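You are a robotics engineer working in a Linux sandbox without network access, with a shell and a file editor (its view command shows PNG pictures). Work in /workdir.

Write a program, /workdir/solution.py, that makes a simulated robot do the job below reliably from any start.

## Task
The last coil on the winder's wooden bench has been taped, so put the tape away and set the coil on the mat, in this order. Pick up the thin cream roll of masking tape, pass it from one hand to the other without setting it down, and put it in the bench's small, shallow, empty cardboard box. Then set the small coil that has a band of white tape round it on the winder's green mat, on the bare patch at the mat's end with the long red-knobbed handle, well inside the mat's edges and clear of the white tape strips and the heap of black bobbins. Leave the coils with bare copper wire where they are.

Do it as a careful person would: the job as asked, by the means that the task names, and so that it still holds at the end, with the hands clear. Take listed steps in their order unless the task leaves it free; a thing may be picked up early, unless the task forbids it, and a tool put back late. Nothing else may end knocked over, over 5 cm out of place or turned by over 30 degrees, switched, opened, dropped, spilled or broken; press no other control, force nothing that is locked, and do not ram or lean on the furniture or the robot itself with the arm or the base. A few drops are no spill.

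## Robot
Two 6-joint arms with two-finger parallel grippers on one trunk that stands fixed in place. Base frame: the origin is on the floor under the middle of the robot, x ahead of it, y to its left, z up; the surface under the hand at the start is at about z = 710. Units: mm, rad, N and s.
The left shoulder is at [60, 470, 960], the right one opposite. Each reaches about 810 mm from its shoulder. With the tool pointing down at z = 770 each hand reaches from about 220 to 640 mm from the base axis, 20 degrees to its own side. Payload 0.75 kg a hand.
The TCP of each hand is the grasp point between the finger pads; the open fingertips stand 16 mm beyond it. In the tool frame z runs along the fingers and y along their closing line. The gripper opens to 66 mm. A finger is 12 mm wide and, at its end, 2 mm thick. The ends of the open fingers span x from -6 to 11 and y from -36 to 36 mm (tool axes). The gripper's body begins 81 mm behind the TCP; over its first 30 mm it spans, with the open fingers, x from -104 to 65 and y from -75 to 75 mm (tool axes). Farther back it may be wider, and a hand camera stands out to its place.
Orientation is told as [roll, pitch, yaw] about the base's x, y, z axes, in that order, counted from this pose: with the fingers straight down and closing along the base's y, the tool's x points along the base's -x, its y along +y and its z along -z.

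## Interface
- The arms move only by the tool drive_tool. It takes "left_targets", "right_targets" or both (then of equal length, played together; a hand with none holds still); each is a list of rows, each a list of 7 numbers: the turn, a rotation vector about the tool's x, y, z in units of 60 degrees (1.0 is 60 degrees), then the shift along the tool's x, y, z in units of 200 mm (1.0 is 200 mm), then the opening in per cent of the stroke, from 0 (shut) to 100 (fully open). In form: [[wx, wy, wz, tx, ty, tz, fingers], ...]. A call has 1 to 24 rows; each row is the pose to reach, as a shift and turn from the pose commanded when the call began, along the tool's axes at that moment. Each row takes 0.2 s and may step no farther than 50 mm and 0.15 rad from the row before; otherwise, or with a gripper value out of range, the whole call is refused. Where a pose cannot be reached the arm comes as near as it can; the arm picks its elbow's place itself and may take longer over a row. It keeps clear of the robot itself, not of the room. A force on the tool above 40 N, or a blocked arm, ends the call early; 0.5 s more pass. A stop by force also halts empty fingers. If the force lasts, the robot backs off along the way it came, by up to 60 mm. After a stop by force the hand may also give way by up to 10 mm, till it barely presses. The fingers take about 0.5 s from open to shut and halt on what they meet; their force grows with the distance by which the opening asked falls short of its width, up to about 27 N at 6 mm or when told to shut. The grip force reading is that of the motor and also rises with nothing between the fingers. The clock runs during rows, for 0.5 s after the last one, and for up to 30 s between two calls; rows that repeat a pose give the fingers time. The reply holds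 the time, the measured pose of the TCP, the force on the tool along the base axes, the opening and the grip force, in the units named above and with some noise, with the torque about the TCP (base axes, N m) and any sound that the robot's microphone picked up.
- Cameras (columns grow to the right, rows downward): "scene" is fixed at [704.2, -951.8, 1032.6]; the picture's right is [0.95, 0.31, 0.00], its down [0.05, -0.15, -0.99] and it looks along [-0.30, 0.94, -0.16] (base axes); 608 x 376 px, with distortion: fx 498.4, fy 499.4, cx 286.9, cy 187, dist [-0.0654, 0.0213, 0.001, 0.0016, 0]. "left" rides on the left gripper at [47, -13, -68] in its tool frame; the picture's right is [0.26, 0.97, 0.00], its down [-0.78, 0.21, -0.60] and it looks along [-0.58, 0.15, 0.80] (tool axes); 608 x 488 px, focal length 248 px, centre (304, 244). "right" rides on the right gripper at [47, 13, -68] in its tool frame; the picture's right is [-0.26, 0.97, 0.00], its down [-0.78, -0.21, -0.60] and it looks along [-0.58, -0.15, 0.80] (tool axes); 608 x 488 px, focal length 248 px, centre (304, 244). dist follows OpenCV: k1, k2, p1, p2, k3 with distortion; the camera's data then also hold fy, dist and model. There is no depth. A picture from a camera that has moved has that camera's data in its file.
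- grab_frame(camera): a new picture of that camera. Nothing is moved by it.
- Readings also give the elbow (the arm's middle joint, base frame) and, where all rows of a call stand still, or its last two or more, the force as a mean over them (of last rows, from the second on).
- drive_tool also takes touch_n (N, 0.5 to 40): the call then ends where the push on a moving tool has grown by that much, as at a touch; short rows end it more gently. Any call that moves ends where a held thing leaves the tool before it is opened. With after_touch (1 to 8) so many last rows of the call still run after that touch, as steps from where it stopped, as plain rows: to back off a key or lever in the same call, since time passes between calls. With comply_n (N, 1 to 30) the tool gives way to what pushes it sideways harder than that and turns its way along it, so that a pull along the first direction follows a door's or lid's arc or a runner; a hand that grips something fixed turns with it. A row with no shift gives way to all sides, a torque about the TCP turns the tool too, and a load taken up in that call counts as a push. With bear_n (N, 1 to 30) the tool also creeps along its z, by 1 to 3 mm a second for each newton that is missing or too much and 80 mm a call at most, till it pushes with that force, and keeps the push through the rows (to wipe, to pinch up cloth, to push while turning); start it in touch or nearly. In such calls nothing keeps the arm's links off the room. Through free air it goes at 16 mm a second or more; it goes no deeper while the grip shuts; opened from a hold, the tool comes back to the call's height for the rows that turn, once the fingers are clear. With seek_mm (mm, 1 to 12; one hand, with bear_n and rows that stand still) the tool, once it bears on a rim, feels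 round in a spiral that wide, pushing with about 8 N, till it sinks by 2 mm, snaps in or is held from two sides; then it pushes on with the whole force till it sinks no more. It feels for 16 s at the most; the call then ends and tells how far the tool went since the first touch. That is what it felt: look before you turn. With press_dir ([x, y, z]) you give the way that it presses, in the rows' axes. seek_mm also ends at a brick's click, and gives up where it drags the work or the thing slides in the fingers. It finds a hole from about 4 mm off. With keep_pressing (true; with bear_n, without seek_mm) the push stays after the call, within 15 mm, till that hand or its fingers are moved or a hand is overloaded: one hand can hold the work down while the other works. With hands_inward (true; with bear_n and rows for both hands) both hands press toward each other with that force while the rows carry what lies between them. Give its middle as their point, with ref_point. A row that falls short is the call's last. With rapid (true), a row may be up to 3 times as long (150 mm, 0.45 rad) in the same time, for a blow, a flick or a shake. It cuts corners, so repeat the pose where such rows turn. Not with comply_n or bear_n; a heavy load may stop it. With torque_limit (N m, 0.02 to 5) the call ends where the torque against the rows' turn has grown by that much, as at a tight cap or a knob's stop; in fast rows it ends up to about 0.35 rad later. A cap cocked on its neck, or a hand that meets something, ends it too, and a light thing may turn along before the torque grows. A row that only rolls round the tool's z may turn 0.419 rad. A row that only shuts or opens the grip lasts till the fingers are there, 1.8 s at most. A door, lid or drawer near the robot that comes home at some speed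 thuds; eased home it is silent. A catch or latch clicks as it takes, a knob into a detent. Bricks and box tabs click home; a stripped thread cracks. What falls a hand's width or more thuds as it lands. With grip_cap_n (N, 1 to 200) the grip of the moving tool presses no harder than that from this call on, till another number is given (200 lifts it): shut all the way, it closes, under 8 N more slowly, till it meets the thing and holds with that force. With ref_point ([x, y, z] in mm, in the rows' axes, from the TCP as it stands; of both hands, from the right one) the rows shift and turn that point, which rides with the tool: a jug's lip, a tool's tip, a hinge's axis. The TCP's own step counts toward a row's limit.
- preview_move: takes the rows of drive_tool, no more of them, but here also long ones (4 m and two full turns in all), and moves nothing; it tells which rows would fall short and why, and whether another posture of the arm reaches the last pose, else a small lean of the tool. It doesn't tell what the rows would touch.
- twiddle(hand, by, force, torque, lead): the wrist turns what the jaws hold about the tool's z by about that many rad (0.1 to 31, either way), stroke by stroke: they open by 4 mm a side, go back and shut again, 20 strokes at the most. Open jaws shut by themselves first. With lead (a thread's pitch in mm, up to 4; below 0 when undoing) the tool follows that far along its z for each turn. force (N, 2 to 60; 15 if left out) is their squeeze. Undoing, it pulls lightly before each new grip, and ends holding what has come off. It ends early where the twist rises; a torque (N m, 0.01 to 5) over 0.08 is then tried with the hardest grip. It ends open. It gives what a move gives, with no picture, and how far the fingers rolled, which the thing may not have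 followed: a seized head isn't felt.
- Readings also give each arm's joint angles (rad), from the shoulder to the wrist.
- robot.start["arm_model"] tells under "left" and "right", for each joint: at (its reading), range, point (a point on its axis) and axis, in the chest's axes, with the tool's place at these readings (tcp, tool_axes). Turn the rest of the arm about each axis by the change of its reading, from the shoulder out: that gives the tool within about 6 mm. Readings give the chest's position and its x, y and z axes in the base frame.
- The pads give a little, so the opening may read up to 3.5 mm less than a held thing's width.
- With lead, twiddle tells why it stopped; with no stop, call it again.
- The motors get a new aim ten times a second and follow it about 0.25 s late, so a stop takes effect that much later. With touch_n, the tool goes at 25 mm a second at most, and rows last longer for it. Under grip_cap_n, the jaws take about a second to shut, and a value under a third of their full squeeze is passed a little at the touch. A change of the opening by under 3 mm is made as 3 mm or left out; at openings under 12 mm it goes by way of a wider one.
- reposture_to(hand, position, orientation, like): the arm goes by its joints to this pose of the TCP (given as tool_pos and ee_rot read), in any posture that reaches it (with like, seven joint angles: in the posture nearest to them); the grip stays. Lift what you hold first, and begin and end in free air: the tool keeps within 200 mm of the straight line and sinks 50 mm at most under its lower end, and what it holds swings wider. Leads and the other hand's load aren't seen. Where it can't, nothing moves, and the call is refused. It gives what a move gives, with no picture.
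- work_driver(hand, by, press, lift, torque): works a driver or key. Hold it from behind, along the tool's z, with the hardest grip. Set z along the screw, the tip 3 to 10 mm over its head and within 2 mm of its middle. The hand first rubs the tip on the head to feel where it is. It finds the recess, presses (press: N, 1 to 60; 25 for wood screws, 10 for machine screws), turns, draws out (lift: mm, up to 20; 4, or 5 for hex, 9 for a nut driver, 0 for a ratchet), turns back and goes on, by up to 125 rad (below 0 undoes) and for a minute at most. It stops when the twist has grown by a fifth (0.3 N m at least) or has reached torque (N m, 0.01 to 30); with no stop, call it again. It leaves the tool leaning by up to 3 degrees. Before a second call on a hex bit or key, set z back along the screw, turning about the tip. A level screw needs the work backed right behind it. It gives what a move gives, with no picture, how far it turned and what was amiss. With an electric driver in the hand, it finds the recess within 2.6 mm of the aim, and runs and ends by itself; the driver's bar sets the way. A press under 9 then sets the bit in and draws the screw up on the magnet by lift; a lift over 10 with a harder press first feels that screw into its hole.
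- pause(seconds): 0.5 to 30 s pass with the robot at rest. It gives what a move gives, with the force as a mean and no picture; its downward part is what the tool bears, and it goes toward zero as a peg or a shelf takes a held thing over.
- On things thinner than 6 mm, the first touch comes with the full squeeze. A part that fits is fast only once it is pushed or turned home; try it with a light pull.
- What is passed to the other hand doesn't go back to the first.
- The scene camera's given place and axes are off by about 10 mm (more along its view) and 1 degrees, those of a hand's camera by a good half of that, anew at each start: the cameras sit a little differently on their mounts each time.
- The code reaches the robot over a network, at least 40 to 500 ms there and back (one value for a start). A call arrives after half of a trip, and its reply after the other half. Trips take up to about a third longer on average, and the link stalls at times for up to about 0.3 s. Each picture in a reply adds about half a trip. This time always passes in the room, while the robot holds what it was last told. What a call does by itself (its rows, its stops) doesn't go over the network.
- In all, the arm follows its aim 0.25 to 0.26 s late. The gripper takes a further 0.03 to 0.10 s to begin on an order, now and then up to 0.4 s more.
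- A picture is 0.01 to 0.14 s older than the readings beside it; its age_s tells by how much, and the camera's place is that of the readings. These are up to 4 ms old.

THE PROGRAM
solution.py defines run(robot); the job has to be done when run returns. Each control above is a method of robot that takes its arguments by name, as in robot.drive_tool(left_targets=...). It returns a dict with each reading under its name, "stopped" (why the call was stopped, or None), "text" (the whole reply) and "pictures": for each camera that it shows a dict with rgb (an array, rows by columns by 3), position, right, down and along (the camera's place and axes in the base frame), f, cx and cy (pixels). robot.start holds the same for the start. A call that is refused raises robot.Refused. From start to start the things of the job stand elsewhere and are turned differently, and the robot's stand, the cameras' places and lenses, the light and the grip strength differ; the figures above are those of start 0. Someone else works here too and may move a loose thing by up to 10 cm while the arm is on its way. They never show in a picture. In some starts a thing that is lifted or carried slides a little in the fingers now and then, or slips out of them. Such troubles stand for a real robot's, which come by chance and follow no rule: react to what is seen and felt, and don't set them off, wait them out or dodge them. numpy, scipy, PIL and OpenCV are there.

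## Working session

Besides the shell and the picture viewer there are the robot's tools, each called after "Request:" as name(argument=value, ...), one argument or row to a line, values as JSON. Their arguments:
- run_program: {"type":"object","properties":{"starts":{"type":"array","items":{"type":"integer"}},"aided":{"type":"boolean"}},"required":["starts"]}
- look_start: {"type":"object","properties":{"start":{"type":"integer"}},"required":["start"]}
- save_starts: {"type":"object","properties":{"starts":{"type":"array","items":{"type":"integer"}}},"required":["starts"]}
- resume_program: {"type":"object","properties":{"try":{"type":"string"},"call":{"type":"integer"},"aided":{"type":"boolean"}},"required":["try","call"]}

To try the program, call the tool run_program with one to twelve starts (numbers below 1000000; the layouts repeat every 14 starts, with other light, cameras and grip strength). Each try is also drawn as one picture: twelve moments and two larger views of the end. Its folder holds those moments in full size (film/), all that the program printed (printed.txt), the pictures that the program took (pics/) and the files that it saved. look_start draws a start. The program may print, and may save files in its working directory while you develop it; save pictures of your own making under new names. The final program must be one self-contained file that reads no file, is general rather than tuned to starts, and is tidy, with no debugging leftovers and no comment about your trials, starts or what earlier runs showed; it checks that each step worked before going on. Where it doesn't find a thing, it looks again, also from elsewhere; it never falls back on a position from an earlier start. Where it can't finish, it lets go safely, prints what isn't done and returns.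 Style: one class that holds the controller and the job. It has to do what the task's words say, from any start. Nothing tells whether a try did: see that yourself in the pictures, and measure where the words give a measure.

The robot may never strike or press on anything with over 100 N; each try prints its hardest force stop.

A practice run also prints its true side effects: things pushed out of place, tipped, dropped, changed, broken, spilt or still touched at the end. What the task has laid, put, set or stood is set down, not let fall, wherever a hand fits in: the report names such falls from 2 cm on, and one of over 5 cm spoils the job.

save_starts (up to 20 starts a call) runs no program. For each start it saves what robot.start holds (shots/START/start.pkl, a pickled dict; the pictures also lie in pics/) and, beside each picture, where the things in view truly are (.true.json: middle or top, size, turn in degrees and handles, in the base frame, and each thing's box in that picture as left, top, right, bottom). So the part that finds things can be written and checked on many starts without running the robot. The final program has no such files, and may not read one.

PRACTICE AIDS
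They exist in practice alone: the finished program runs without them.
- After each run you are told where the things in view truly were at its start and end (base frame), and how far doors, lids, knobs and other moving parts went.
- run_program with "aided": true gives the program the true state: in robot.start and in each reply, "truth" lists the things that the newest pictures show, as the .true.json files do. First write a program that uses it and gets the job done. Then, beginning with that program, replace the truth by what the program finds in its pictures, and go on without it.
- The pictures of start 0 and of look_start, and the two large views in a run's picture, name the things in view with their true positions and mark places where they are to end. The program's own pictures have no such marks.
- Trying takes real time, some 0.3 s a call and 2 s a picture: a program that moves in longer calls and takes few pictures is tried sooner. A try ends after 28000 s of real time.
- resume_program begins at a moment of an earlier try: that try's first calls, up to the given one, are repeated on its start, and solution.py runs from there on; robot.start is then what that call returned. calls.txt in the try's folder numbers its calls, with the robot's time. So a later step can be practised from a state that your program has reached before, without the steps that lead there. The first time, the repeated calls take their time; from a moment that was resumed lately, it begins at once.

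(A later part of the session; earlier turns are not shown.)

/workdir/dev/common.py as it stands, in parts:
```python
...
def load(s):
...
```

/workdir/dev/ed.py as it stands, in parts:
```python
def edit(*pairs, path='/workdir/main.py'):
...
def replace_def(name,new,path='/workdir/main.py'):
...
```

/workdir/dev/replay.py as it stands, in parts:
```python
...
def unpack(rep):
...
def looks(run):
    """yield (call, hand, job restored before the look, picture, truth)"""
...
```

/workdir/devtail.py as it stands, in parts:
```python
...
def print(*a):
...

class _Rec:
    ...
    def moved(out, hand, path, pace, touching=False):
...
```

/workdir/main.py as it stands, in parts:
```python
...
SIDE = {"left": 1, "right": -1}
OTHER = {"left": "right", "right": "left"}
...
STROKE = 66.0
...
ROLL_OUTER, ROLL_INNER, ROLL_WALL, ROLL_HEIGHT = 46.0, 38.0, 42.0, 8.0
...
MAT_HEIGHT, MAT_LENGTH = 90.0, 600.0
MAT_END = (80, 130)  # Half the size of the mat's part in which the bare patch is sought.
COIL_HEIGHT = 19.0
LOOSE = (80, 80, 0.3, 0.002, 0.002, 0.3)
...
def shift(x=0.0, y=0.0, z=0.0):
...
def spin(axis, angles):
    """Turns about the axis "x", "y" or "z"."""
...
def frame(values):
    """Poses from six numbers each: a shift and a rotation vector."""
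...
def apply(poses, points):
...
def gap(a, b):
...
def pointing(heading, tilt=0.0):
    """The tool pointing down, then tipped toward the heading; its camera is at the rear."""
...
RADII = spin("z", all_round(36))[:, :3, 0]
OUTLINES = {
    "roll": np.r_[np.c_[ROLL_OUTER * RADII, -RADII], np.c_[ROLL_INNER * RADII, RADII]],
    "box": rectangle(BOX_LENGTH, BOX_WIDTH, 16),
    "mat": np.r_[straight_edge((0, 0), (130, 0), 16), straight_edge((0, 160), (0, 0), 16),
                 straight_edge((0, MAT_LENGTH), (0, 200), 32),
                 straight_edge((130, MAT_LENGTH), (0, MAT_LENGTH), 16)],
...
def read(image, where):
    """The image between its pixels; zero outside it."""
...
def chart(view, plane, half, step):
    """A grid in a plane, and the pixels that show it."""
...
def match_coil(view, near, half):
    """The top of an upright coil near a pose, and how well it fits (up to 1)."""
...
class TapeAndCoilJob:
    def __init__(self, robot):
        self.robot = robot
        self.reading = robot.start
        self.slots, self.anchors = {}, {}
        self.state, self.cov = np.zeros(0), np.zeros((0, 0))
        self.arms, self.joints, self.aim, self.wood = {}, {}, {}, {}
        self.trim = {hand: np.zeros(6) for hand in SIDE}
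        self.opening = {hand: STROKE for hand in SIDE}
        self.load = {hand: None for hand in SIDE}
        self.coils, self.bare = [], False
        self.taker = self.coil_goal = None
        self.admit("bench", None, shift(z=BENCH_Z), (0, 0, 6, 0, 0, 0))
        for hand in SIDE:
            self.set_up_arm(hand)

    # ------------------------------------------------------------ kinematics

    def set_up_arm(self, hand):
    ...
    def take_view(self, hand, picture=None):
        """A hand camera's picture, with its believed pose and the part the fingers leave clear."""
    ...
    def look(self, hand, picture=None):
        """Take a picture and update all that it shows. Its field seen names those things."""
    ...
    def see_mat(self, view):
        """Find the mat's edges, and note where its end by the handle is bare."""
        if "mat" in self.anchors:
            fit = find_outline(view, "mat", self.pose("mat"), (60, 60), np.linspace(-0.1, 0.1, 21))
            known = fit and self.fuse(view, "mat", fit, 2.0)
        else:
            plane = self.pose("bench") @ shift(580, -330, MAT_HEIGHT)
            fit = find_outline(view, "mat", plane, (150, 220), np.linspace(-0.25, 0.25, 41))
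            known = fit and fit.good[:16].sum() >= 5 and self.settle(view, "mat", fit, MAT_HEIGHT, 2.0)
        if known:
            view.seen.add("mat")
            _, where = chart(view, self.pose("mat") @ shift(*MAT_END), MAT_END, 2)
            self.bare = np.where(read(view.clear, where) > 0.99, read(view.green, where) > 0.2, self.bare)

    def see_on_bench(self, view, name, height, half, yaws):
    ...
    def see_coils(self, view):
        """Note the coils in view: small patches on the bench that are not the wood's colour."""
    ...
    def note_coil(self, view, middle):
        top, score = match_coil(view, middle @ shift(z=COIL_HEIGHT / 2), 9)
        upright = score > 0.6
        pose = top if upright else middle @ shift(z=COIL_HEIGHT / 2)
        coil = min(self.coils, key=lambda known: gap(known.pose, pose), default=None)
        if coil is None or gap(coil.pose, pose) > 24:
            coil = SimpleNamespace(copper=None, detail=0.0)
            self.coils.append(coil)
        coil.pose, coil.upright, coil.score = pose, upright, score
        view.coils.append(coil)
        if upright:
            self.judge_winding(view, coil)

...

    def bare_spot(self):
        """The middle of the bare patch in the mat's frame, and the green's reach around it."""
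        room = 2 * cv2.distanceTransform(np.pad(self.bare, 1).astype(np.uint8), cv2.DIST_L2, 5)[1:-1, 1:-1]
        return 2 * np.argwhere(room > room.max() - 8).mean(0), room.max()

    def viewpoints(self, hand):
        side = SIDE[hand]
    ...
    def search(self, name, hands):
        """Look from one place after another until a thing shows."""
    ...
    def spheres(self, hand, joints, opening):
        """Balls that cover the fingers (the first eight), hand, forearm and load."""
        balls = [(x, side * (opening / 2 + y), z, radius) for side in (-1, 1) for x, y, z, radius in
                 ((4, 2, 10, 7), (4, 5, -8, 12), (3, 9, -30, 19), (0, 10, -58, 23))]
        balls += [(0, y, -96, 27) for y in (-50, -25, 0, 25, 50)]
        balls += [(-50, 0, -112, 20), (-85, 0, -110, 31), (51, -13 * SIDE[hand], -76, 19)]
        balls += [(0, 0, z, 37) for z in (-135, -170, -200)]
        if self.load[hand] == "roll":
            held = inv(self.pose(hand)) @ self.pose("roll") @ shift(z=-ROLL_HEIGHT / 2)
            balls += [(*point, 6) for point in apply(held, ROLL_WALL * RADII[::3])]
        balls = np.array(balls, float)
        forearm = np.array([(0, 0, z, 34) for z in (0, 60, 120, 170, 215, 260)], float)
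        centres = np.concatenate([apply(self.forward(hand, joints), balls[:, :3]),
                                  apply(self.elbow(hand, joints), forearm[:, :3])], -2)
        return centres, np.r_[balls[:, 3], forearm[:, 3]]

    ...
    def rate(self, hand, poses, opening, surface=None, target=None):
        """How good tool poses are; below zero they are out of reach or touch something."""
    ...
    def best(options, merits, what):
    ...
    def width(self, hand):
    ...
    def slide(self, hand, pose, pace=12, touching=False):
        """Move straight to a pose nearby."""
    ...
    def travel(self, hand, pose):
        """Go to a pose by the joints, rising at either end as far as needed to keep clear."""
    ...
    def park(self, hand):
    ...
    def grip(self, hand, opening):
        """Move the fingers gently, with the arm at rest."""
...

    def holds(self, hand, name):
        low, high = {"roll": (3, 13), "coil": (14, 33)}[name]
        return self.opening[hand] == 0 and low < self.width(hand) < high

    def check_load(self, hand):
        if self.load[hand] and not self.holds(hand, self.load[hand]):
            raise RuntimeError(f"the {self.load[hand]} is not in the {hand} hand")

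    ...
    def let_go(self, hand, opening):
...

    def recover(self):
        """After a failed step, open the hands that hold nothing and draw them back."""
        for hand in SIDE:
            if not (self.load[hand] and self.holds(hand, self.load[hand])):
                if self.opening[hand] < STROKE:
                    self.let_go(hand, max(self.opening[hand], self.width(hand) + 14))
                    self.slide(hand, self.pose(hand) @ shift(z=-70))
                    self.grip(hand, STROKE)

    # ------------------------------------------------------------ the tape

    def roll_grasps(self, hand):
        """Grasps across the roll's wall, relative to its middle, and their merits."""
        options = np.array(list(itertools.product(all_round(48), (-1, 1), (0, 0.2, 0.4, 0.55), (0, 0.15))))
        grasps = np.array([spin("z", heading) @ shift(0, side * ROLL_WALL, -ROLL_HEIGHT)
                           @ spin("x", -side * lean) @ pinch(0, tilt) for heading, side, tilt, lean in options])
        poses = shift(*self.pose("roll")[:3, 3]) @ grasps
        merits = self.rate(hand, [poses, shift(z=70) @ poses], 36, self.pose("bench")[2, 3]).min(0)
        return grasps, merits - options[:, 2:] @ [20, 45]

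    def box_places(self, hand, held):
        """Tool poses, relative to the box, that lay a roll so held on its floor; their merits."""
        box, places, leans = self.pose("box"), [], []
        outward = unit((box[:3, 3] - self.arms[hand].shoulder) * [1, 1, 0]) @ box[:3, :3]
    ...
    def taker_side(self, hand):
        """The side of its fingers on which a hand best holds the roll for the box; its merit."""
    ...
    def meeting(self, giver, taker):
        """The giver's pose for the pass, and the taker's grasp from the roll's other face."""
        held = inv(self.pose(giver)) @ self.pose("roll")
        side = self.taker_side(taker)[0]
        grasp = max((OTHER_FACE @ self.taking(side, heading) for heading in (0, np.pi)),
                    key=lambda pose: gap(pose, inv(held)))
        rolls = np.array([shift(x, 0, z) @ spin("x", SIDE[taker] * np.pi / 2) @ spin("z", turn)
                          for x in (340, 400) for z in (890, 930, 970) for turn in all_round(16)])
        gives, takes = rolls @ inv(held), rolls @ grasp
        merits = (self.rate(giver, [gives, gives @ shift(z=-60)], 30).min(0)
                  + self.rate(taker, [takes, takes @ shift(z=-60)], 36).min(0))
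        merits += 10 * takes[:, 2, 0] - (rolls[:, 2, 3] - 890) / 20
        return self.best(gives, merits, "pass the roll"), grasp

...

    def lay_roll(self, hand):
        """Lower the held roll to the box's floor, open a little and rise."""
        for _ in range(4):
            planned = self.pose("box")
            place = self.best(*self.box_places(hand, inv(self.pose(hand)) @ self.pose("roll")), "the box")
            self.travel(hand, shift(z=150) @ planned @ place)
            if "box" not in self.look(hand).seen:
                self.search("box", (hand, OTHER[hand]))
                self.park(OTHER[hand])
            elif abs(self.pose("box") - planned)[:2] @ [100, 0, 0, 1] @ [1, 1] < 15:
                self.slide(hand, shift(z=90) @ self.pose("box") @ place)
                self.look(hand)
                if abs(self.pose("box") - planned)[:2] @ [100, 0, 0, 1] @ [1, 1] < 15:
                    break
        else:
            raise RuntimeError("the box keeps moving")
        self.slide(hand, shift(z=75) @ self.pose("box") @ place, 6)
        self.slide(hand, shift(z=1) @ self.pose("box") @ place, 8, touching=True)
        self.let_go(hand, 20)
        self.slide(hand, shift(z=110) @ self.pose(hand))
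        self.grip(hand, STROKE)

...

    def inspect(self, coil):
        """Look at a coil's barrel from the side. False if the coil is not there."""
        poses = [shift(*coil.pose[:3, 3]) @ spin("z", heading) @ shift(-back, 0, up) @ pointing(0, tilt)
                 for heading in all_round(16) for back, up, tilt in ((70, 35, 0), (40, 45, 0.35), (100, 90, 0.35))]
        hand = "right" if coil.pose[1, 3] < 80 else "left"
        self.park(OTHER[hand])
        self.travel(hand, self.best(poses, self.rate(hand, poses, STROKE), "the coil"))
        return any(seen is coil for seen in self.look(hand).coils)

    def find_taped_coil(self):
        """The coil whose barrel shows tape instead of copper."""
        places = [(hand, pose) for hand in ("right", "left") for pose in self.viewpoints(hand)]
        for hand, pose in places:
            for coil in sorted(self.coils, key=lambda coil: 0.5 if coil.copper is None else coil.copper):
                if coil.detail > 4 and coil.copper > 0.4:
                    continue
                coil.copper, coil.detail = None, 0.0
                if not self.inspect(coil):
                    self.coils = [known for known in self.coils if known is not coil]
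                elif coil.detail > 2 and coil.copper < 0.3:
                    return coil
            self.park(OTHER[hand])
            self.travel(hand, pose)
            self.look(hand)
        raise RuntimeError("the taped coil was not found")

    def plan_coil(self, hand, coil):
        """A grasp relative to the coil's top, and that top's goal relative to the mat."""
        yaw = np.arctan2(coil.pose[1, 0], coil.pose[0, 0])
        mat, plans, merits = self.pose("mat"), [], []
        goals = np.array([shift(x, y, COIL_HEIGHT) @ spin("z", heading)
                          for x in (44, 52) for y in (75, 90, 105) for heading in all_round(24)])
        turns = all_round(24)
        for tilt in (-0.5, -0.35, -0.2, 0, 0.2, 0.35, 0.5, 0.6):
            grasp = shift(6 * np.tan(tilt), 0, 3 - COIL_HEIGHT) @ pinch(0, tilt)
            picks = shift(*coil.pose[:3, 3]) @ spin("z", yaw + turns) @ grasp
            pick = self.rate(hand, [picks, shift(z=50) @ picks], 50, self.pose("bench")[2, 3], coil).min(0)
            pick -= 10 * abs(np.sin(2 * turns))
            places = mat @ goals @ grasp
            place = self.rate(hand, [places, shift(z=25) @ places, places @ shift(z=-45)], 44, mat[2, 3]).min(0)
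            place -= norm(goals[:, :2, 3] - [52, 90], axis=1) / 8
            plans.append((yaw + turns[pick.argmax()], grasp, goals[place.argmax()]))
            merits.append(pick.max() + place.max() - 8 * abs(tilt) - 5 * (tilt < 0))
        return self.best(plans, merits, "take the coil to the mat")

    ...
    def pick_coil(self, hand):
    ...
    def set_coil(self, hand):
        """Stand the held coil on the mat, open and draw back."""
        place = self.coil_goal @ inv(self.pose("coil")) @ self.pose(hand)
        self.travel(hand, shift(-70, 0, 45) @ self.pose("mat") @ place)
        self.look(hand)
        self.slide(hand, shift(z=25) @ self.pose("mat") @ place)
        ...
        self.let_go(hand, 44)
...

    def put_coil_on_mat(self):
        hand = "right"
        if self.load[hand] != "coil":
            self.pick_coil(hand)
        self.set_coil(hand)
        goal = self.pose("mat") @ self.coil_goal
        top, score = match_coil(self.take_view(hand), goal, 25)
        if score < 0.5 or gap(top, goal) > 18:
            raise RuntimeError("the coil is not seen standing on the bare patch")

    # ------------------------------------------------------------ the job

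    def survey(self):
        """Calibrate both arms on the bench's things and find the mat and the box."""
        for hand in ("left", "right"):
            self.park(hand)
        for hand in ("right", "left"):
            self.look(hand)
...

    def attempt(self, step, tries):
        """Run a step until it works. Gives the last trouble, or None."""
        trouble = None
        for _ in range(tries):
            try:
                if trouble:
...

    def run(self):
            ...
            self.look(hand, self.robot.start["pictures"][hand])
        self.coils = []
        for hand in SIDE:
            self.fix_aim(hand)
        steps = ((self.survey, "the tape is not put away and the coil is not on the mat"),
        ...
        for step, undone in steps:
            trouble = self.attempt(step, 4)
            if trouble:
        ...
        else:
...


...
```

View /workdir/pics/a.png

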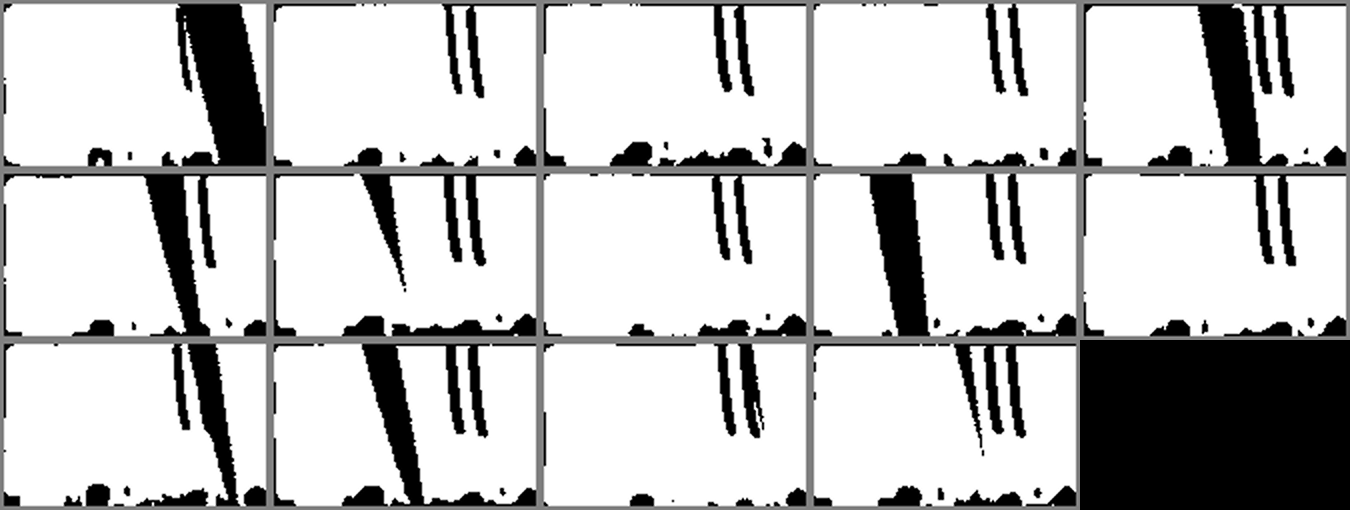

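```bash
cd /workdir && python - <<'E'
import sys; sys.path[:0]=['dev']
from ed import *
edit(
('''        self.coils, self.bare = [], False
        self.taker = self.coil_goal = None
''','''        self.coils = []
        self.taker = self.bare_spot = self.coil_goal = None
'''),
('''MAT_END = (80, 130)  # Half the size of the mat's part in which the bare patch is sought.
''',''),
('''        """Find the mat's edges, and note where its end by the handle is bare."""
''',''),
('''            _, where = chart(view, self.pose("mat") @ shift(*MAT_END), MAT_END, 2)
            self.bare = np.where(read(view.clear, where) > 0.99, read(view.green, where) > 0.2, self.bare)
''',''),
('''    def bare_spot(self):
        """The middle of the bare patch in the mat's frame, and the green's reach around it."""
        room = 2 * cv2.distanceTransform(np.pad(self.bare, 1).astype(np.uint8), cv2.DIST_L2, 5)[1:-1, 1:-1]
        return 2 * np.argwhere(room > room.max() - 8).mean(0), room.max()

''',''),
('''    def plan_coil(self, hand, coil):
''','''    def find_bare_spot(self, hand):
        """The nearest place at the mat's handle end with 50 mm of plain green all round."""
        end = (80, 130)
        for back, heading in ((110, 0.0), (80, 0.4), (140, -0.3)):
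            self.travel(hand, self.pose("mat") @ shift(-back, 90, 140) @ pointing(heading))
            view = self.look(hand)
            _, where = chart(view, self.pose("mat") @ shift(*end), end, 2)
            bare = np.pad(read(view.green * view.clear, where) > 0.2, 1).astype(np.uint8)
            spots = 2 * np.argwhere(cv2.distanceTransform(bare, cv2.DIST_L2, 5)[1:-1, 1:-1] >= 25)
            if len(spots) and spots[0, 0] < 65:
                return spots[spots[:, 0] < spots[0, 0] + 7].mean(0)
        raise RuntimeError("the mat's bare patch was not found")

    def plan_coil(self, hand, coil):
'''),
('''        goals = np.array([shift(x, y, COIL_HEIGHT) @ spin("z", heading)
                          for x in (44, 52) for y in (75, 90, 105) for heading in all_round(24)])
''','''        goals = np.array([shift(*self.bare_spot + [x, y], COIL_HEIGHT) @ spin("z", heading)
                          for x in (-8, 0) for y in (-15, 0, 15) for heading in all_round(24)])
'''),
("norm(goals[:, :2, 3] - [52, 90], axis=1)","norm(goals[:, :2, 3] - self.bare_spot, axis=1)"),
)
replace_def('recover','''    def recover(self):
        """After a failed step, open the hands that hold nothing, drawn back from what is near."""
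        for hand in SIDE:
            if self.opening[hand] < STROKE and not self.holds(hand, self.load[hand]):
                self.let_go(hand, min(max(self.opening[hand], self.width(hand) + 14), STROKE))
                here, back = self.rate(hand, self.pose(hand) @ [shift(), shift(z=-70)], STROKE)
                if back > max(here + 3, 0):
                    self.slide(hand, self.pose(hand) @ shift(z=-70))
                self.grip(hand, STROKE)

    def put_down(self, hand):
        """Set what a hand holds on a free part of the bench."""
        name, bench = self.load[hand], self.pose("bench")
        height = {"roll": ROLL_HEIGHT + 4, "coil": COIL_HEIGHT}[name]
        grasp = inv(self.pose(name)) @ self.pose(hand)
        poses = np.array([bench @ shift(x, SIDE[hand] * y, height) @ spin("z", yaw) @ grasp
                          for x in (330, 390, 450) for y in (100, 170, 240, 310) for yaw in all_round(12)])
        pose = self.best(poses, self.rate(hand, poses, 44, bench[2, 3]), "a free part of the bench")
        self.travel(hand, shift(z=50) @ pose)
        self.slide(hand, pose, 6, touching=True)
        self.let_go(hand, 44)
        self.slide(hand, shift(z=50) @ pose)
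''')
replace_def('holds','''    def holds(self, hand, name):
        low, high = {"roll": (3, 13), "coil": (14, 33), None: (0, 0)}[name]
        return self.opening[hand] == 0 and low < self.width(hand) < high
''')
replace_def('lay_roll','''    def box_stands_at(self, pose):
        corners = OUTLINES["box"][::16, :3]
        return abs(apply(self.pose("box"), corners) - apply(pose, corners)).max() < 12

    def hold_over_box(self, hand):
        """Bring the roll over the box, following that if it is moved. Gives the place's number."""
        checked = False
        for _ in range(5):
            planned = self.pose("box")
            places, merits = self.box_places(hand, self.held(hand))
            number = self.best(range(len(places)), merits, "the box")
            self.park(OTHER[hand])
            self.travel(hand, shift(z=150) @ planned @ places[number])
            if "box" not in self.look(hand).seen and not checked:
                self.search("box", (hand, OTHER[hand]))
                checked = self.box_stands_at(planned)
            elif self.box_stands_at(planned):
                self.slide(hand, shift(z=90) @ self.pose("box") @ places[number])
                self.look(hand)
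                if self.box_stands_at(planned):
                    return number
        raise RuntimeError("the box keeps moving")

    def lay_roll(self, hand):
        """Lower the held roll to the box's floor, open a little and rise."""
        number = self.hold_over_box(hand)
        place = self.pose("box") @ self.box_places(hand, self.held(hand))[0][number]
        self.slide(hand, shift(z=75) @ place, 6)
        self.slide(hand, shift(z=1) @ place, 8, touching=True)
        self.let_go(hand, 20)
        self.slide(hand, shift(z=110) @ self.pose(hand))
        self.grip(hand, STROKE)
''')
edit(('''    def check_load(self, hand):
''','''    def held(self, hand):
        """The pose of a hand's load in its tool frame."""
        return inv(self.pose(hand)) @ self.pose(self.load[hand])

    def check_load(self, hand):
'''),
('''        held = inv(self.pose(giver)) @ self.pose("roll")
        side = self.taker_side(taker)[0]
''','''        held, side = self.held(giver), self.taker_side(taker)[0]
'''),
('''            held = inv(self.pose(hand)) @ self.pose("roll") @ shift(z=-ROLL_HEIGHT / 2)
            balls += [(*point, 6) for point in apply(held, ROLL_WALL * RADII[::3])]
''','''            middle = self.held(hand) @ shift(z=-ROLL_HEIGHT / 2)
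            balls += [(*point, 6) for point in apply(middle, ROLL_WALL * RADII[::3])]
'''),
('''        grasp = inv(self.pose(name)) @ self.pose(hand)
''','''        grasp = inv(self.held(hand))
'''),
('''        place = self.coil_goal @ inv(self.pose("coil")) @ self.pose(hand)
''','''        place = self.coil_goal @ inv(self.held(hand))
'''))
replace_def('inspect','''    def inspect(self, coil):
        """Look at a coil's barrel from the side. False if it is not there or out of reach."""
        poses = [shift(*coil.pose[:3, 3]) @ spin("z", heading) @ shift(-back, 0, up) @ pointing(0, tilt)
                 for heading in all_round(16) for back, up, tilt in ((70, 35, 0), (40, 45, 0.35), (100, 90, 0.35))]
        hand = "right" if coil.pose[1, 3] < 80 else "left"
        self.park(OTHER[hand])
        merits = self.rate(hand, poses, STROKE)
        if merits.max() < 0:
            return False
        self.travel(hand, poses[merits.argmax()])
        coil.copper, coil.detail = 0.5, 0.0
        return any(seen is coil for seen in self.look(hand).coils)
''')
replace_def('find_taped_coil','''    def find_taped_coil(self):
        """The coil whose barrel shows tape instead of copper."""
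        for hand, pose in [(hand, pose) for hand in ("right", "left") for pose in self.viewpoints(hand)]:
            for coil in sorted(self.coils, key=lambda coil: coil.copper):
                if not coil.upright or coil.detail > 4 and coil.copper > 0.4:
                    continue
                if not self.inspect(coil):
                    self.coils = [known for known in self.coils if known is not coil]
                elif coil.detail > 2 and coil.copper < 0.3:
                    return coil
            self.park(OTHER[hand])
            self.travel(hand, pose)
            self.look(hand)
        raise RuntimeError("the taped coil was not found")
''')
edit(("coil = SimpleNamespace(copper=None, detail=0.0)","coil = SimpleNamespace(copper=0.5, detail=0.0)"))
replace_def('put_coil_on_mat','''    def put_coil_on_mat(self):
        """Go on from wherever the coil is until it is seen standing on the bare patch."""
        hand = "right"
        if self.bare_spot is None:
            self.park(OTHER[hand])
            self.bare_spot = self.find_bare_spot(hand)
        if self.load[hand] != "coil":
            self.pick_coil(hand)
        self.set_coil(hand)
        for _ in range(3):
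            goal = self.pose("mat") @ self.coil_goal
            top, score = match_coil(self.take_view(hand), goal, 25)
            if score > 0.55 and gap(top, goal) < 22:
                return
            self.slide(hand, shift(-25, 0, 8) @ self.pose(hand))
        raise RuntimeError("the coil is not seen standing on the bare patch")
''')
edit(('''    def attempt(self, step, tries):
        """Run a step until it works. Gives the last trouble, or None."""
        trouble = None
        for _ in range(tries):
''','''    def clear_hands(self):
        """Set down whatever is still held, and leave both hands open and at rest."""
        self.recover()
        for hand in sorted(SIDE, key=lambda hand: bool(self.load[hand])):
            if self.load[hand]:
                self.put_down(hand)
            self.park(hand)

    def attempt(self, step):
        """Run a step until it works. Gives the last trouble, or None."""
        trouble = None
        for _ in range(6):
'''),
("self.attempt(step, 4)","self.attempt(step)"),
('''        for hand in SIDE:
            self.park(hand)


def run''','''        self.attempt(self.clear_hands)


def run'''))
E
cat > dev/t_fin.py <<'E'
import sys; sys.path[:0]=['dev','.']
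from replay import *
import main as M
for run in sys.argv[1:]:
    run=run.split('/')[-1]
    start,log,snaps=pickle.load(open(f'/workdir/runs/{run}/log.pkl','rb'))
    looked={s[0] for s in snaps}
    cs=[i+1 for i,l in enumerate(log) if l[0]=='grab_frame' and i+1 not in looked]
    if not cs: continue
    c=cs[0]; o=[]
    for call,hand,J,pic,truth in looks(run):
        if call>c: break
        K=J
        if not J.load[hand] and 'mat' in J.anchors:
            v=J.take_view(hand,pic()); J.see_coils(v)
            for k in v.coils:
                d=[(np.linalg.norm(np.array(t['centre'])[:2]-k.pose[:2,3]),t['name']) for t in truth if 'coil' in t['name'] and 'centre' in t]
                o.append(f"{min(d)[1][0].upper() if d and min(d)[0]<25 else 'x'}{k.score*100:.0f}")
    goal=K.pose('mat')@K.coil_goal
    top,sc=M.match_coil(K.take_view('right',unpack(log[c-1][2])['pictures']['right']),goal,25)
    print(run,'%.2f %.1f'%(sc,M.gap(top,goal)),*sorted(o))
E
python dev/t_fin.py runs/010_* runs/011_*
```

```text
010_start0 0.86 10.6 L76 T65 T72 T75 T75 T76 T82 T82 x22 x23
010_start1 0.83 3.7 L72 T65 T67 T68 T71 T79 T79 T81 T88 x23 x24 x24 x72 x77
010_start2 0.85 3.3 L75 L82 L83 T44 T44 T56 T56 T69 T75 T79 T79 x18 x22 x34 x86
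011_start11 0.83 1.4 L72 T75 T77 T78 T79 T80 x19 x25 x26
011_start12 0.80 2.0 L80 T50 T65 T80 T80 T84 T85 T87 x20 x35 x82
011_start13 0.75 0.6 L70 L72 L73 L74 T71 T78 T78 T81 T84 T89 x19 x26 x29
011_start17 0.81 3.3 T74 T78 T83 T86 T89 x31 x35 x38 x62
011_start5 0.80 0.6 L75 T73 T75 T80 T83 T83 x25 x27 x30 x39
011_start6 0.80 2.5 L78 L80 T55 T69 T77 T80 T81 T82 x25 x30 x31 x86
011_start7 0.75 6.0 L73 L74 L84 T66 T75 T76 T78 T79 x20 x40 x42 x43 x43 x78
011_start8 0.79 4.3 L77 T27 T38 T50 T54 T55 T66 T70 T74 T75 T76 T80 T84 x20 x25
011_start9 0.85 0.6 L67 L80 T55 T69 T70 T73 T86 x23 x25 x30
```

```bash
cd /workdir && cat main.py devtail.py > solution.py && python -c "import solution"
```

```text
(no output)
```

Request:
run_program(
  starts=[14,15,16,18,19,20,21,22,23,25,27,31],
  aided=true,
)

```text
start 14: the program ran to its end; ended at 213 s after 79 calls; force stops 0; side effects: none; picture: runs/012_start14/film.png
truly, at the start (base frame, mm): started masking tape roll middle [550.0, -203.0, 714.0], turned -63.0 degrees; empty packing box middle [328.0, 27.0, 745.0], turned -28.0 degrees; taped coil middle [428.0, -291.0, 719.0], turned -122.0 degrees; green mat top [655.0, -305.0, 800.0], turned -90.0 degrees; tape strip middle [607.0, -12.0, 800.0], turned -87.0 degrees; tape strip middle [608.0, 47.0, 800.0], turned -87.0 degrees; tape strip middle [607.0, 62.0, 800.0], turned -87.0 degrees; tape strip middle [609.0, -27.0, 800.0], turned -86.0 degrees; tape strip middle [609.0, -41.0, 800.0], turned -86.0 degrees; tape strip middle [609.0, 76.0, 800.0], turned -86.0 degrees; tape strip middle [609.0, -56.0, 800.0], turned -86.0 degrees; tape strip length middle [618.0, 32.0, 800.0], turned to -0.1 degrees (shut 0.0, open 110.0); tape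 strip middle [607.0, -70.0, 800.0], turned -86.0 degrees; tape strip middle [609.0, 91.0, 800.0], turned -86.0 degrees; tape strip length middle [620.0, 48.0, 800.0], turned to -0.1 degrees (shut 0.0, open 110.0); tape strip length middle [619.0, 63.0, 800.0], turned to -0.1 degrees (shut 0.0, open 110.0)
truly, at the end (base frame, mm): started masking tape roll middle [337.0, 20.0, 718.0], turned 178.0 degrees; empty packing box middle [328.0, 27.0, 745.0], turned -28.0 degrees; taped coil middle [644.0, -324.0, 809.0], turned -31.0 degrees; green mat top [655.0, -305.0, 800.0], turned -90.0 degrees; loosely wound reject coil middle [259.0, -420.0, 719.0], turned -90.0 degrees; tape strip middle [607.0, -225.0, 800.0], turned -85.0 degrees; brown scrap box middle [603.0, 356.0, 780.0], turned -86.0 degrees; wound coil middle [698.0, -326.0, 937.0], turned -90.0 degrees; tape strip length middle [620.0, -224.0, 800.0], turned to -0.1 degrees (shut 0.0, open 110.0); tape strip length middle [632.0, -223.0, 800.0], turned to 0.1 degrees (shut 0.0, open 110.0); wound coil middle [698.0, -226.0, 937.0], turned -90.0 degrees; tape strip length middle [643.0, -222.0, 800.0], turned to 0.0 degrees (shut 0.0, open 110.0); tape strip middle [607.0, 163.0, 800.0], turned -86.0 degrees; tape strip length middle [619.0, 164.0, 800.0], turned to -0.1 degrees (shut 0.0, open 110.0); tape strip middle [609.0, 149.0, 800.0], turned -86.0 degrees; tape strip length middle [655.0, -221.0, 800.0], turned to -0.1 degrees (shut 0.0, open 110.0)
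truly, parts that move: tape strip length turns from 0 (shut) to 110 (open) degrees: -0.1 at the start, -0.1 to -0.1 on the way, -0.1 at the end; tape strip length turns from 0 (shut) to 110 (open) degrees: -0.1 at the start, -0.1 to -0.1 on the way, -0.1 at the end; tape strip length turns from 0 (shut) to 110 (open) degrees: -0.1 at the start, -0.1 to -0.1 on the way, -0.1 at the end; tape strip length turns from 0 (shut) to 110 (open) degrees: -0.1 at the start, -0.1 to -0.1 on the way, -0.1 at the end; tape strip length turns from 0 (shut) to 110 (open) degrees: -0.1 at the start, -0.1 to -0.1 on the way, -0.1 at the end; tape strip length turns from 0 (shut) to 110 (open) degrees: 0.1 at the start, 0.1 to 0.1 on the way, 0.1 at the end; turret clamp lever turns from 0 (shut) to 55 (open) degrees: -0 at the start, -0 to -0 on the way, -0 at the end; tape strip length turns from 0 (shut) to 110 (open) degrees: -0.1 at the start, -0.1 to -0.1 on the way, -0.1 at the end
Done: the tape is in the box and the taped coil is on the mat.

start 15: the program ran to its end; ended at 206 s after 78 calls; force stops 0; side effects: none; picture: runs/012_start15/film.png
truly, at the start (base frame, mm): started masking tape roll middle [558.0, -154.0, 714.0], turned 64.0 degrees; empty packing box middle [372.0, 112.0, 745.0], turned 98.0 degrees; taped coil middle [512.0, -253.0, 719.0], turned -85.0 degrees; green mat top [655.0, -255.0, 800.0], turned -90.0 degrees; wound coil middle [698.0, -276.0, 937.0], turned -90.0 degrees; loosely wound reject coil middle [477.0, -370.0, 719.0], turned -90.0 degrees; tape strip middle [608.0, 97.0, 800.0], turned -87.0 degrees; tape strip middle [608.0, 53.0, 800.0], turned -87.0 degrees; tape strip middle [610.0, 67.0, 800.0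], turned -87.0 degrees; tape strip middle [607.0, 38.0, 800.0], turned -87.0 degrees; tape strip middle [609.0, 126.0, 800.0], turned -86.0 degrees; tape strip middle [609.0, 141.0, 800.0], turned -86.0 degrees; tape strip middle [609.0, 23.0, 800.0], turned -86.0 degrees; tape strip middle [609.0, 9.0, 800.0], turned -86.0 degrees; tape strip length middle [620.0, 54.0, 800.0], turned to -0.1 degrees (shut 0.0, open 110.0); tape strip length middle [622.0, 68.0, 800.0], turned to -0.1 degrees (shut 0.0, open 110.0)
truly, at the end (base frame, mm): started masking tape roll middle [372.0, 126.0, 718.0], turned -42.0 degrees; empty packing box middle [372.0, 112.0, 745.0], turned 98.0 degrees; taped coil middle [643.0, -276.0, 809.0], turned -43.0 degrees; green mat top [655.0, -255.0, 800.0], turned -90.0 degrees; loosely wound reject coil middle [477.0, -370.0, 719.0], turned -90.0 degrees; tape strip middle [607.0, 213.0, 800.0], turned -86.0 degrees; tape strip middle [609.0, 199.0, 800.0], turned -86.0 degrees; brown scrap box middle [603.0, 406.0, 780.0], turned -86.0 degrees; tape strip length middle [619.0, 214.0, 800.0], turned to -0.1 degrees (shut 0.0, open 110.0); wound coil middle [698.0, -276.0, 937.0], turned -90.0 degrees; tape strip middle [610.0, 184.0, 800.0], turned -86.0 degrees; tape strip length middle [621.0, 200.0, 800.0], turned to -0.1 degrees (shut 0.0, open 110.0); wound coil middle [698.0, 224.0, 937.0], turned -90.0 degrees; tape strip length middle [631.0, 215.0, 800.0], turned to 0.1 degrees (shut 0.0, open 110.0); tape strip middle [609.0, 170.0, 800.0], turned -86.0 degrees; tape strip length middle [622.0, 185.0, 800.0], turned to -0.1 degrees (shut 0.0, open 110.0)
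truly, parts that move: tape strip length turns from 0 (shut) to 110 (open) degrees: -0.1 at the start, -0.1 to -0.1 on the way, -0.1 at the end; tape strip length turns from 0 (shut) to 110 (open) degrees: -0.1 at the start, -0.1 to -0.1 on the way, -0.1 at the end; turret clamp lever turns from 0 (shut) to 55 (open) degrees: -0 at the start, -0 to -0 on the way, -0 at the end; emergency stop knob slides from 0 (shut) to 7 (open) mm: 0 at the start, 0 to 0 on the way, 0 at the end; yellow reset button slides from 0 (shut) to 4 (open) mm: -0 at the start, -0 to -0 on the way, -0 at the end; tape strip length turns from 0 (shut) to 110 (open) degrees: -0.1 at the start, -0.1 to -0.1 on the way, -0.1 at the end; tape strip length turns from 0 (shut) to 110 (open) degrees: -0.1 at the start, -0.1 to -0.1 on the way, -0.1 at the end; tape strip length turns from 0 (shut) to 110 (open) degrees: -0.1 at the start, -0.1 to -0.1 on the way, -0.1 at the end
Done: the tape is in the box and the taped coil is on the mat.

start 16: the program ran to its end; ended at 219 s after 81 calls; force stops 0; side effects: none; picture: runs/012_start16/film.png
truly, at the start (base frame, mm): started masking tape roll middle [535.0, -112.0, 714.0], turned 73.0 degrees; empty packing box middle [425.0, 210.0, 745.0], turned 30.0 degrees; taped coil middle [486.0, -210.0, 719.0], turned 12.0 degrees; green mat top [655.0, -205.0, 800.0], turned -90.0 degrees; tape strip middle [609.0, 59.0, 800.0], turned -86.0 degrees; tape strip middle [609.0, 44.0, 800.0], turned -86.0 degrees; tape strip middle [607.0, 15.0, 800.0], turned -86.0 degrees; tape strip middle [610.0, 0.0, 800.0], turned -86.0 degrees; tape strip middle [609.0, -13.0, 800.0], turned -87.0 degrees; tape strip middle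 [610.0, -29.0, 800.0], turned -87.0 degrees; tape strip length middle [622.0, -13.0, 800.0], turned to -0.1 degrees (shut 0.0, open 110.0); tape strip length middle [622.0, -28.0, 800.0], turned to -0.1 degrees (shut 0.0, open 110.0); tape strip length middle [634.0, -27.0, 800.0], turned to 0.1 degrees (shut 0.0, open 110.0); loosely wound reject coil middle [461.0, -320.0, 719.0], turned -90.0 degrees; wound coil middle [698.0, 74.0, 937.0], turned -90.0 degrees; wound coil middle [698.0, -26.0, 937.0], turned -90.0 degrees
truly, at the end (base frame, mm): started masking tape roll middle [437.0, 213.0, 718.0], turned 135.0 degrees; empty packing box middle [425.0, 210.0, 745.0], turned 30.0 degrees; taped coil middle [644.0, -224.0, 809.0], turned -108.0 degrees; green mat top [655.0, -205.0, 800.0], turned -90.0 degrees; loosely wound reject coil middle [461.0, -320.0, 719.0], turned -90.0 degrees; tape strip middle [610.0, 234.0, 800.0], turned -86.0 degrees; tape strip length middle [621.0, 250.0, 800.0], turned to -0.1 degrees (shut 0.0, open 110.0); tape strip length middle [622.0, 235.0, 800.0], turned to -0.1 degrees (shut 0.0, open 110.0); wound coil middle [698.0, 274.0, 937.0], turned -90.0 degrees; tape strip length middle [633.0, 250.0, 800.0], turned to 0.1 degrees (shut 0.0, open 110.0); tape strip length middle [634.0, 236.0, 800.0], turned to 0.1 degrees (shut 0.0, open 110.0); tape strip length middle [643.0, 266.0, 800.0], turned to 0.0 degrees (shut 0.0, open 110.0); tape strip length middle [645.0, 251.0, 800.0], turned to -0.0 degrees (shut 0.0, open 110.0); tape strip middle [607.0, 162.0, 800.0], turned -87.0 degrees; brown scrap box middle [603.0, 456.0, 780.0], turned -86.0 degrees; tape strip length middle [646.0, 237.0, 800.0], turned to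 -0.0 degrees (shut 0.0, open 110.0)
truly, parts that move: tape strip length turns from 0 (shut) to 110 (open) degrees: -0.1 at the start, -0.1 to -0.1 on the way, -0.1 at the end; tape strip length turns from 0 (shut) to 110 (open) degrees: -0.1 at the start, -0.1 to -0.1 on the way, -0.1 at the end; tape strip length turns from 0 (shut) to 110 (open) degrees: 0.1 at the start, 0.1 to 0.1 on the way, 0.1 at the end; turret clamp lever turns from 0 (shut) to 55 (open) degrees: -0 at the start, -0 to -0 on the way, -0 at the end; green start button slides from 0 (shut) to 4 (open) mm: -0 at the start, -0 to -0 on the way, -0 at the end; tape strip length turns from 0 (shut) to 110 (open) degrees: -0.1 at the start, -0.1 to 0.1 on the way, 0.1 at the end; tape strip end turns from 0 (shut) to 110 (open) degrees: 71.7 at the start, 0 to 71.7 on the way, 0 at the end; tape strip length turns from 0 (shut) to 110 (open) degrees: 0 at the start, 0 to 0 on the way, 0 at the end
Done: the tape is in the box and the taped coil is on the mat.

start 18: the program ran to its end; ended at 251 s after 93 calls; force stops 0; side effects: none; picture: runs/012_start18/film.png
truly, at the start (base frame, mm): started masking tape roll middle [518.0, -40.0, 714.0], turned 99.0 degrees; empty packing box middle [318.0, -30.0, 745.0], turned 125.0 degrees; taped coil middle [392.0, -214.0, 719.0], turned 23.0 degrees; green mat top [605.0, -205.0, 800.0], turned -90.0 degrees; tape strip middle [557.0, 30.0, 800.0], turned -86.0 degrees; tape strip middle [559.0, 44.0, 800.0], turned -86.0 degrees; tape strip middle [559.0, 59.0, 800.0], turned -86.0 degrees; tape strip middle [559.0, 73.0, 800.0], turned -86.0 degrees; tape strip middle [557.0, 15.0, 800.0], turned -86.0 degrees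; tape strip middle [557.0, 88.0, 800.0], turned -87.0 degrees; tape strip middle [558.0, 103.0, 800.0], turned -87.0 degrees; tape strip middle [560.0, 0.0, 800.0], turned -86.0 degrees; tape strip middle [559.0, -13.0, 800.0], turned -87.0 degrees; tape strip length middle [569.0, 31.0, 800.0], turned to -0.1 degrees (shut 0.0, open 110.0); tape strip middle [560.0, 117.0, 800.0], turned -87.0 degrees; tape strip middle [556.0, 132.0, 800.0], turned -87.0 degrees
truly, at the end (base frame, mm): started masking tape roll middle [323.0, -37.0, 718.0], turned 84.0 degrees; empty packing box middle [318.0, -30.0, 745.0], turned 125.0 degrees; taped coil middle [593.0, -213.0, 809.0], turned -120.0 degrees; green mat top [605.0, -205.0, 800.0], turned -90.0 degrees; wound coil middle [648.0, -226.0, 937.0], turned -90.0 degrees; wound coil middle [648.0, 274.0, 937.0], turned -90.0 degrees; loosely wound reject coil middle [267.0, -320.0, 719.0], turned -90.0 degrees; brown scrap box middle [553.0, 456.0, 780.0], turned -86.0 degrees; turret clamp lever middle [672.0, 370.0, 914.0], turned to -0.0 degrees (shut 0.0, open 55.0); wound coil middle [648.0, 174.0, 937.0], turned -90.0 degrees; wound coil middle [648.0, -126.0, 937.0], turned -90.0 degrees; green start button middle [704.0, 425.0, 931.0], slid to -0.0 (shut 0.0, open 4.0); red stop button middle [691.0, 470.0, 933.0], slid to -0.0 (shut 0.0, open 4.0); yellow reset button middle [680.0, 513.0, 935.0], slid to -0.0 (shut 0.0, open 4.0); emergency stop knob middle [660.0, 554.0, 946.0], slid to 0.0 (shut 0.0, open 7.0); empty bobbin middle [697.0, -230.0, 812.0], turned 4.0 degrees
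truly, parts that move: tape strip length turns from 0 (shut) to 110 (open) degrees: -0.1 at the start, -0.1 to -0.1 on the way, -0.1 at the end; turret clamp lever turns from 0 (shut) to 55 (open) degrees: -0 at the start, -0 to -0 on the way, -0 at the end; tape strip length turns from 0 (shut) to 110 (open) degrees: -0.1 at the start, -0.1 to -0.1 on the way, -0.1 at the end; tape strip length turns from 0 (shut) to 110 (open) degrees: -0.1 at the start, -0.1 to -0.1 on the way, -0.1 at the end; tape strip length turns from 0 (shut) to 110 (open) degrees: -0.1 at the start, -0.1 to -0.1 on the way, -0.1 at the end; tape strip length turns from 0 (shut) to 110 (open) degrees: -0.1 at the start, -0.1 to -0.1 on the way, -0.1 at the end; tape strip length turns from 0 (shut) to 110 (open) degrees: -0.1 at the start, -0.1 to -0.1 on the way, -0.1 at the end; tape strip length turns from 0 (shut) to 110 (open) degrees: 0.1 at the start, 0.1 to 0.1 on the way, 0.1 at the end
Done: the tape is in the box and the taped coil is on the mat.

start 19: the program ran to its end; ended at 185 s after 76 calls; force stops 0; side effects: none; picture: runs/012_start19/film.png
truly, at the start (base frame, mm): started masking tape roll middle [356.0, -92.0, 714.0], turned 15.0 degrees; empty packing box middle [381.0, 162.0, 745.0], turned 52.0 degrees; taped coil middle [328.0, -194.0, 719.0], turned 169.0 degrees; green mat top [605.0, -205.0, 800.0], turned -90.0 degrees; tape strip middle [557.0, 30.0, 800.0], turned -86.0 degrees; tape strip middle [559.0, 44.0, 800.0], turned -86.0 degrees; tape strip middle [559.0, 59.0, 800.0], turned -86.0 degrees; tape strip middle [557.0, 15.0, 800.0], turned -86.0 degrees; tape strip middle [559.0, 73.0, 800.0], turned -86.0 degrees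; tape strip middle [557.0, 88.0, 800.0], turned -87.0 degrees; tape strip middle [558.0, 103.0, 800.0], turned -87.0 degrees; tape strip middle [560.0, 0.0, 800.0], turned -86.0 degrees; tape strip middle [559.0, -13.0, 800.0], turned -87.0 degrees; tape strip length middle [569.0, 31.0, 800.0], turned to -0.1 degrees (shut 0.0, open 110.0); tape strip length middle [571.0, 45.0, 800.0], turned to -0.1 degrees (shut 0.0, open 110.0); tape strip middle [560.0, 117.0, 800.0], turned -87.0 degrees
truly, at the end (base frame, mm): started masking tape roll middle [389.0, 168.0, 718.0], turned 11.0 degrees; empty packing box middle [381.0, 162.0, 745.0], turned 52.0 degrees; taped coil middle [595.0, -212.0, 809.0], turned -123.0 degrees; green mat top [605.0, -205.0, 800.0], turned -90.0 degrees; tape strip middle [557.0, 263.0, 800.0], turned -86.0 degrees; tape strip middle [559.0, 249.0, 800.0], turned -86.0 degrees; tape strip length middle [569.0, 264.0, 800.0], turned to -0.1 degrees (shut 0.0, open 110.0); tape strip length middle [581.0, 265.0, 800.0], turned to 0.1 degrees (shut 0.0, open 110.0); loosely wound reject coil middle [260.0, -320.0, 719.0], turned -90.0 degrees; tape strip middle [559.0, 191.0, 800.0], turned -86.0 degrees; tape strip length middle [593.0, 266.0, 800.0], turned to 0.0 degrees (shut 0.0, open 110.0); wound coil middle [648.0, -226.0, 937.0], turned -90.0 degrees; tape strip middle [559.0, 176.0, 800.0], turned -86.0 degrees; tape strip length middle [572.0, 192.0, 800.0], turned to -0.1 degrees (shut 0.0, open 110.0); tape strip middle [557.0, 162.0, 800.0], turned -87.0 degrees; tape strip length middle [571.0, 177.0, 800.0], turned to -0.1 degrees (shut 0.0, open 110.0)
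truly, parts that move: tape strip length turns from 0 (shut) to 110 (open) degrees: -0.1 at the start, -0.1 to -0.1 on the way, -0.1 at the end; tape strip length turns from 0 (shut) to 110 (open) degrees: -0.1 at the start, -0.1 to -0.1 on the way, -0.1 at the end; tape strip length turns from 0 (shut) to 110 (open) degrees: -0.1 at the start, -0.1 to -0.1 on the way, -0.1 at the end; tape strip length turns from 0 (shut) to 110 (open) degrees: -0.1 at the start, -0.1 to -0.1 on the way, -0.1 at the end; tape strip length turns from 0 (shut) to 110 (open) degrees: -0.1 at the start, -0.1 to -0.1 on the way, -0.1 at the end; tape strip length turns from 0 (shut) to 110 (open) degrees: -0.1 at the start, -0.1 to -0.1 on the way, -0.1 at the end; tape strip length turns from 0 (shut) to 110 (open) degrees: -0.1 at the start, -0.1 to -0.1 on the way, -0.1 at the end; tape strip length turns from 0 (shut) to 110 (open) degrees: -0.1 at the start, -0.1 to -0.1 on the way, -0.1 at the end
Done: the tape is in the box and the taped coil is on the mat.

start 20: the program ran to its end; ended at 212 s after 79 calls; force stops 0; side effects: none; picture: runs/012_start20/film.png
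truly, at the start (base frame, mm): started masking tape roll middle [431.0, -216.0, 714.0], turned 70.0 degrees; empty packing box middle [334.0, 77.0, 745.0], turned -91.0 degrees; taped coil middle [481.0, -319.0, 719.0], turned -165.0 degrees; green mat top [605.0, -305.0, 800.0], turned -90.0 degrees; wound coil middle [648.0, -326.0, 937.0], turned -90.0 degrees; tape strip middle [556.0, 32.0, 800.0], turned -87.0 degrees; tape strip middle [558.0, 4.0, 800.0], turned -87.0 degrees; tape strip middle [557.0, -11.0, 800.0], turned -87.0 degrees; tape strip middle [560.0, 18.0, 800.0], turned -87.0 degrees; tape strip middle [558.0, 48.0, 800.0], turned -87.0 degrees; tape strip middle [559.0, -27.0, 800.0], turned -86.0 degrees; tape strip middle [557.0, 62.0, 800.0], turned -87.0 degrees; tape strip middle [559.0, -41.0, 800.0], turned -86.0 degrees; tape strip middle [559.0, 76.0, 800.0], turned -86.0 degrees; tape strip length middle [568.0, 32.0, 800.0], turned to -0.1 degrees (shut 0.0, open 110.0); tape strip middle [559.0, -56.0, 800.0], turned -86.0 degrees
truly, at the end (base frame, mm): started masking tape roll middle [333.0, 84.0, 718.0], turned 161.0 degrees; empty packing box middle [334.0, 77.0, 745.0], turned -91.0 degrees; taped coil middle [594.0, -320.0, 809.0], turned -133.0 degrees; green mat top [605.0, -305.0, 800.0], turned -90.0 degrees; wound coil middle [648.0, -326.0, 937.0], turned -90.0 degrees; tape strip middle [557.0, -225.0, 800.0], turned -85.0 degrees; brown scrap box middle [553.0, 356.0, 780.0], turned -86.0 degrees; tape strip length middle [570.0, -224.0, 800.0], turned to -0.1 degrees (shut 0.0, open 110.0); wound coil middle [648.0, -226.0, 937.0], turned -90.0 degrees; loosely wound reject coil middle [394.0, -420.0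, 719.0], turned -90.0 degrees; tape strip length middle [582.0, -223.0, 800.0], turned to 0.1 degrees (shut 0.0, open 110.0); tape strip length middle [594.0, -222.0, 800.0], turned to 0.0 degrees (shut 0.0, open 110.0); tape strip middle [557.0, 163.0, 800.0], turned -86.0 degrees; turret clamp lever middle [672.0, 270.0, 914.0], turned to -0.0 degrees (shut 0.0, open 55.0); wound coil middle [648.0, 174.0, 937.0], turned -90.0 degrees; tape strip length middle [605.0, -221.0, 800.0], turned to -0.1 degrees (shut 0.0, open 110.0)
truly, parts that move: tape strip length turns from 0 (shut) to 110 (open) degrees: -0.1 at the start, -0.1 to -0.1 on the way, -0.1 at the end; turret clamp lever turns from 0 (shut) to 55 (open) degrees: -0 at the start, -0 to -0 on the way, -0 at the end; emergency stop knob slides from 0 (shut) to 7 (open) mm: 0 at the start, 0 to 0 on the way, 0 at the end; tape strip length turns from 0 (shut) to 110 (open) degrees: -0.1 at the start, -0.1 to -0.1 on the way, -0.1 at the end; yellow reset button slides from 0 (shut) to 4 (open) mm: -0 at the start, -0 to -0 on the way, -0 at the end; tape strip length turns from 0 (shut) to 110 (open) degrees: 0.1 at the start, 0.1 to 0.1 on the way, 0.1 at the end; tape strip length turns from 0 (shut) to 110 (open) degrees: -0.1 at the start, -0.1 to -0.1 on the way, -0.1 at the end; tape strip length turns from 0 (shut) to 110 (open) degrees: -0.1 at the start, -0.1 to -0.1 on the way, -0.1 at the end
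Done: the tape is in the box and the taped coil is on the mat.

start 21: the program ran to its end; ended at 218 s after 80 calls; force stops 0; side effects: none; picture: runs/012_start21/film.png
truly, at the start (base frame, mm): started masking tape roll middle [503.0, -91.0, 714.0], turned -75.0 degrees; empty packing box middle [295.0, -11.0, 745.0], turned 156.0 degrees; taped coil middle [477.0, -187.0, 719.0], turned 167.0 degrees; green mat top [605.0, -205.0, 800.0], turned -90.0 degrees; loosely wound reject coil middle [372.0, -320.0, 719.0], turned -90.0 degrees; wound coil middle [648.0, -226.0, 937.0], turned -90.0 degrees; tape strip middle [557.0, 30.0, 800.0], turned -86.0 degrees; tape strip middle [559.0, 44.0, 800.0], turned -86.0 degrees; tape strip middle [559.0, 59.0, 800.0], turned -86.0 degrees; tape strip middle [557.0, 15.0, 800.0], turned -86.0 degrees; tape strip middle [560.0, 0.0, 800.0], turned -86.0 degrees; tape strip middle [559.0, -13.0, 800.0], turned -87.0 degrees; tape strip length middle [569.0, 31.0, 800.0], turned to -0.1 degrees (shut 0.0, open 110.0); wound coil middle [648.0, 74.0, 937.0], turned -90.0 degrees; tape strip length middle [570.0, 16.0, 800.0], turned to -0.1 degrees (shut 0.0, open 110.0); tape strip middle [560.0, -29.0, 800.0], turned -87.0 degrees
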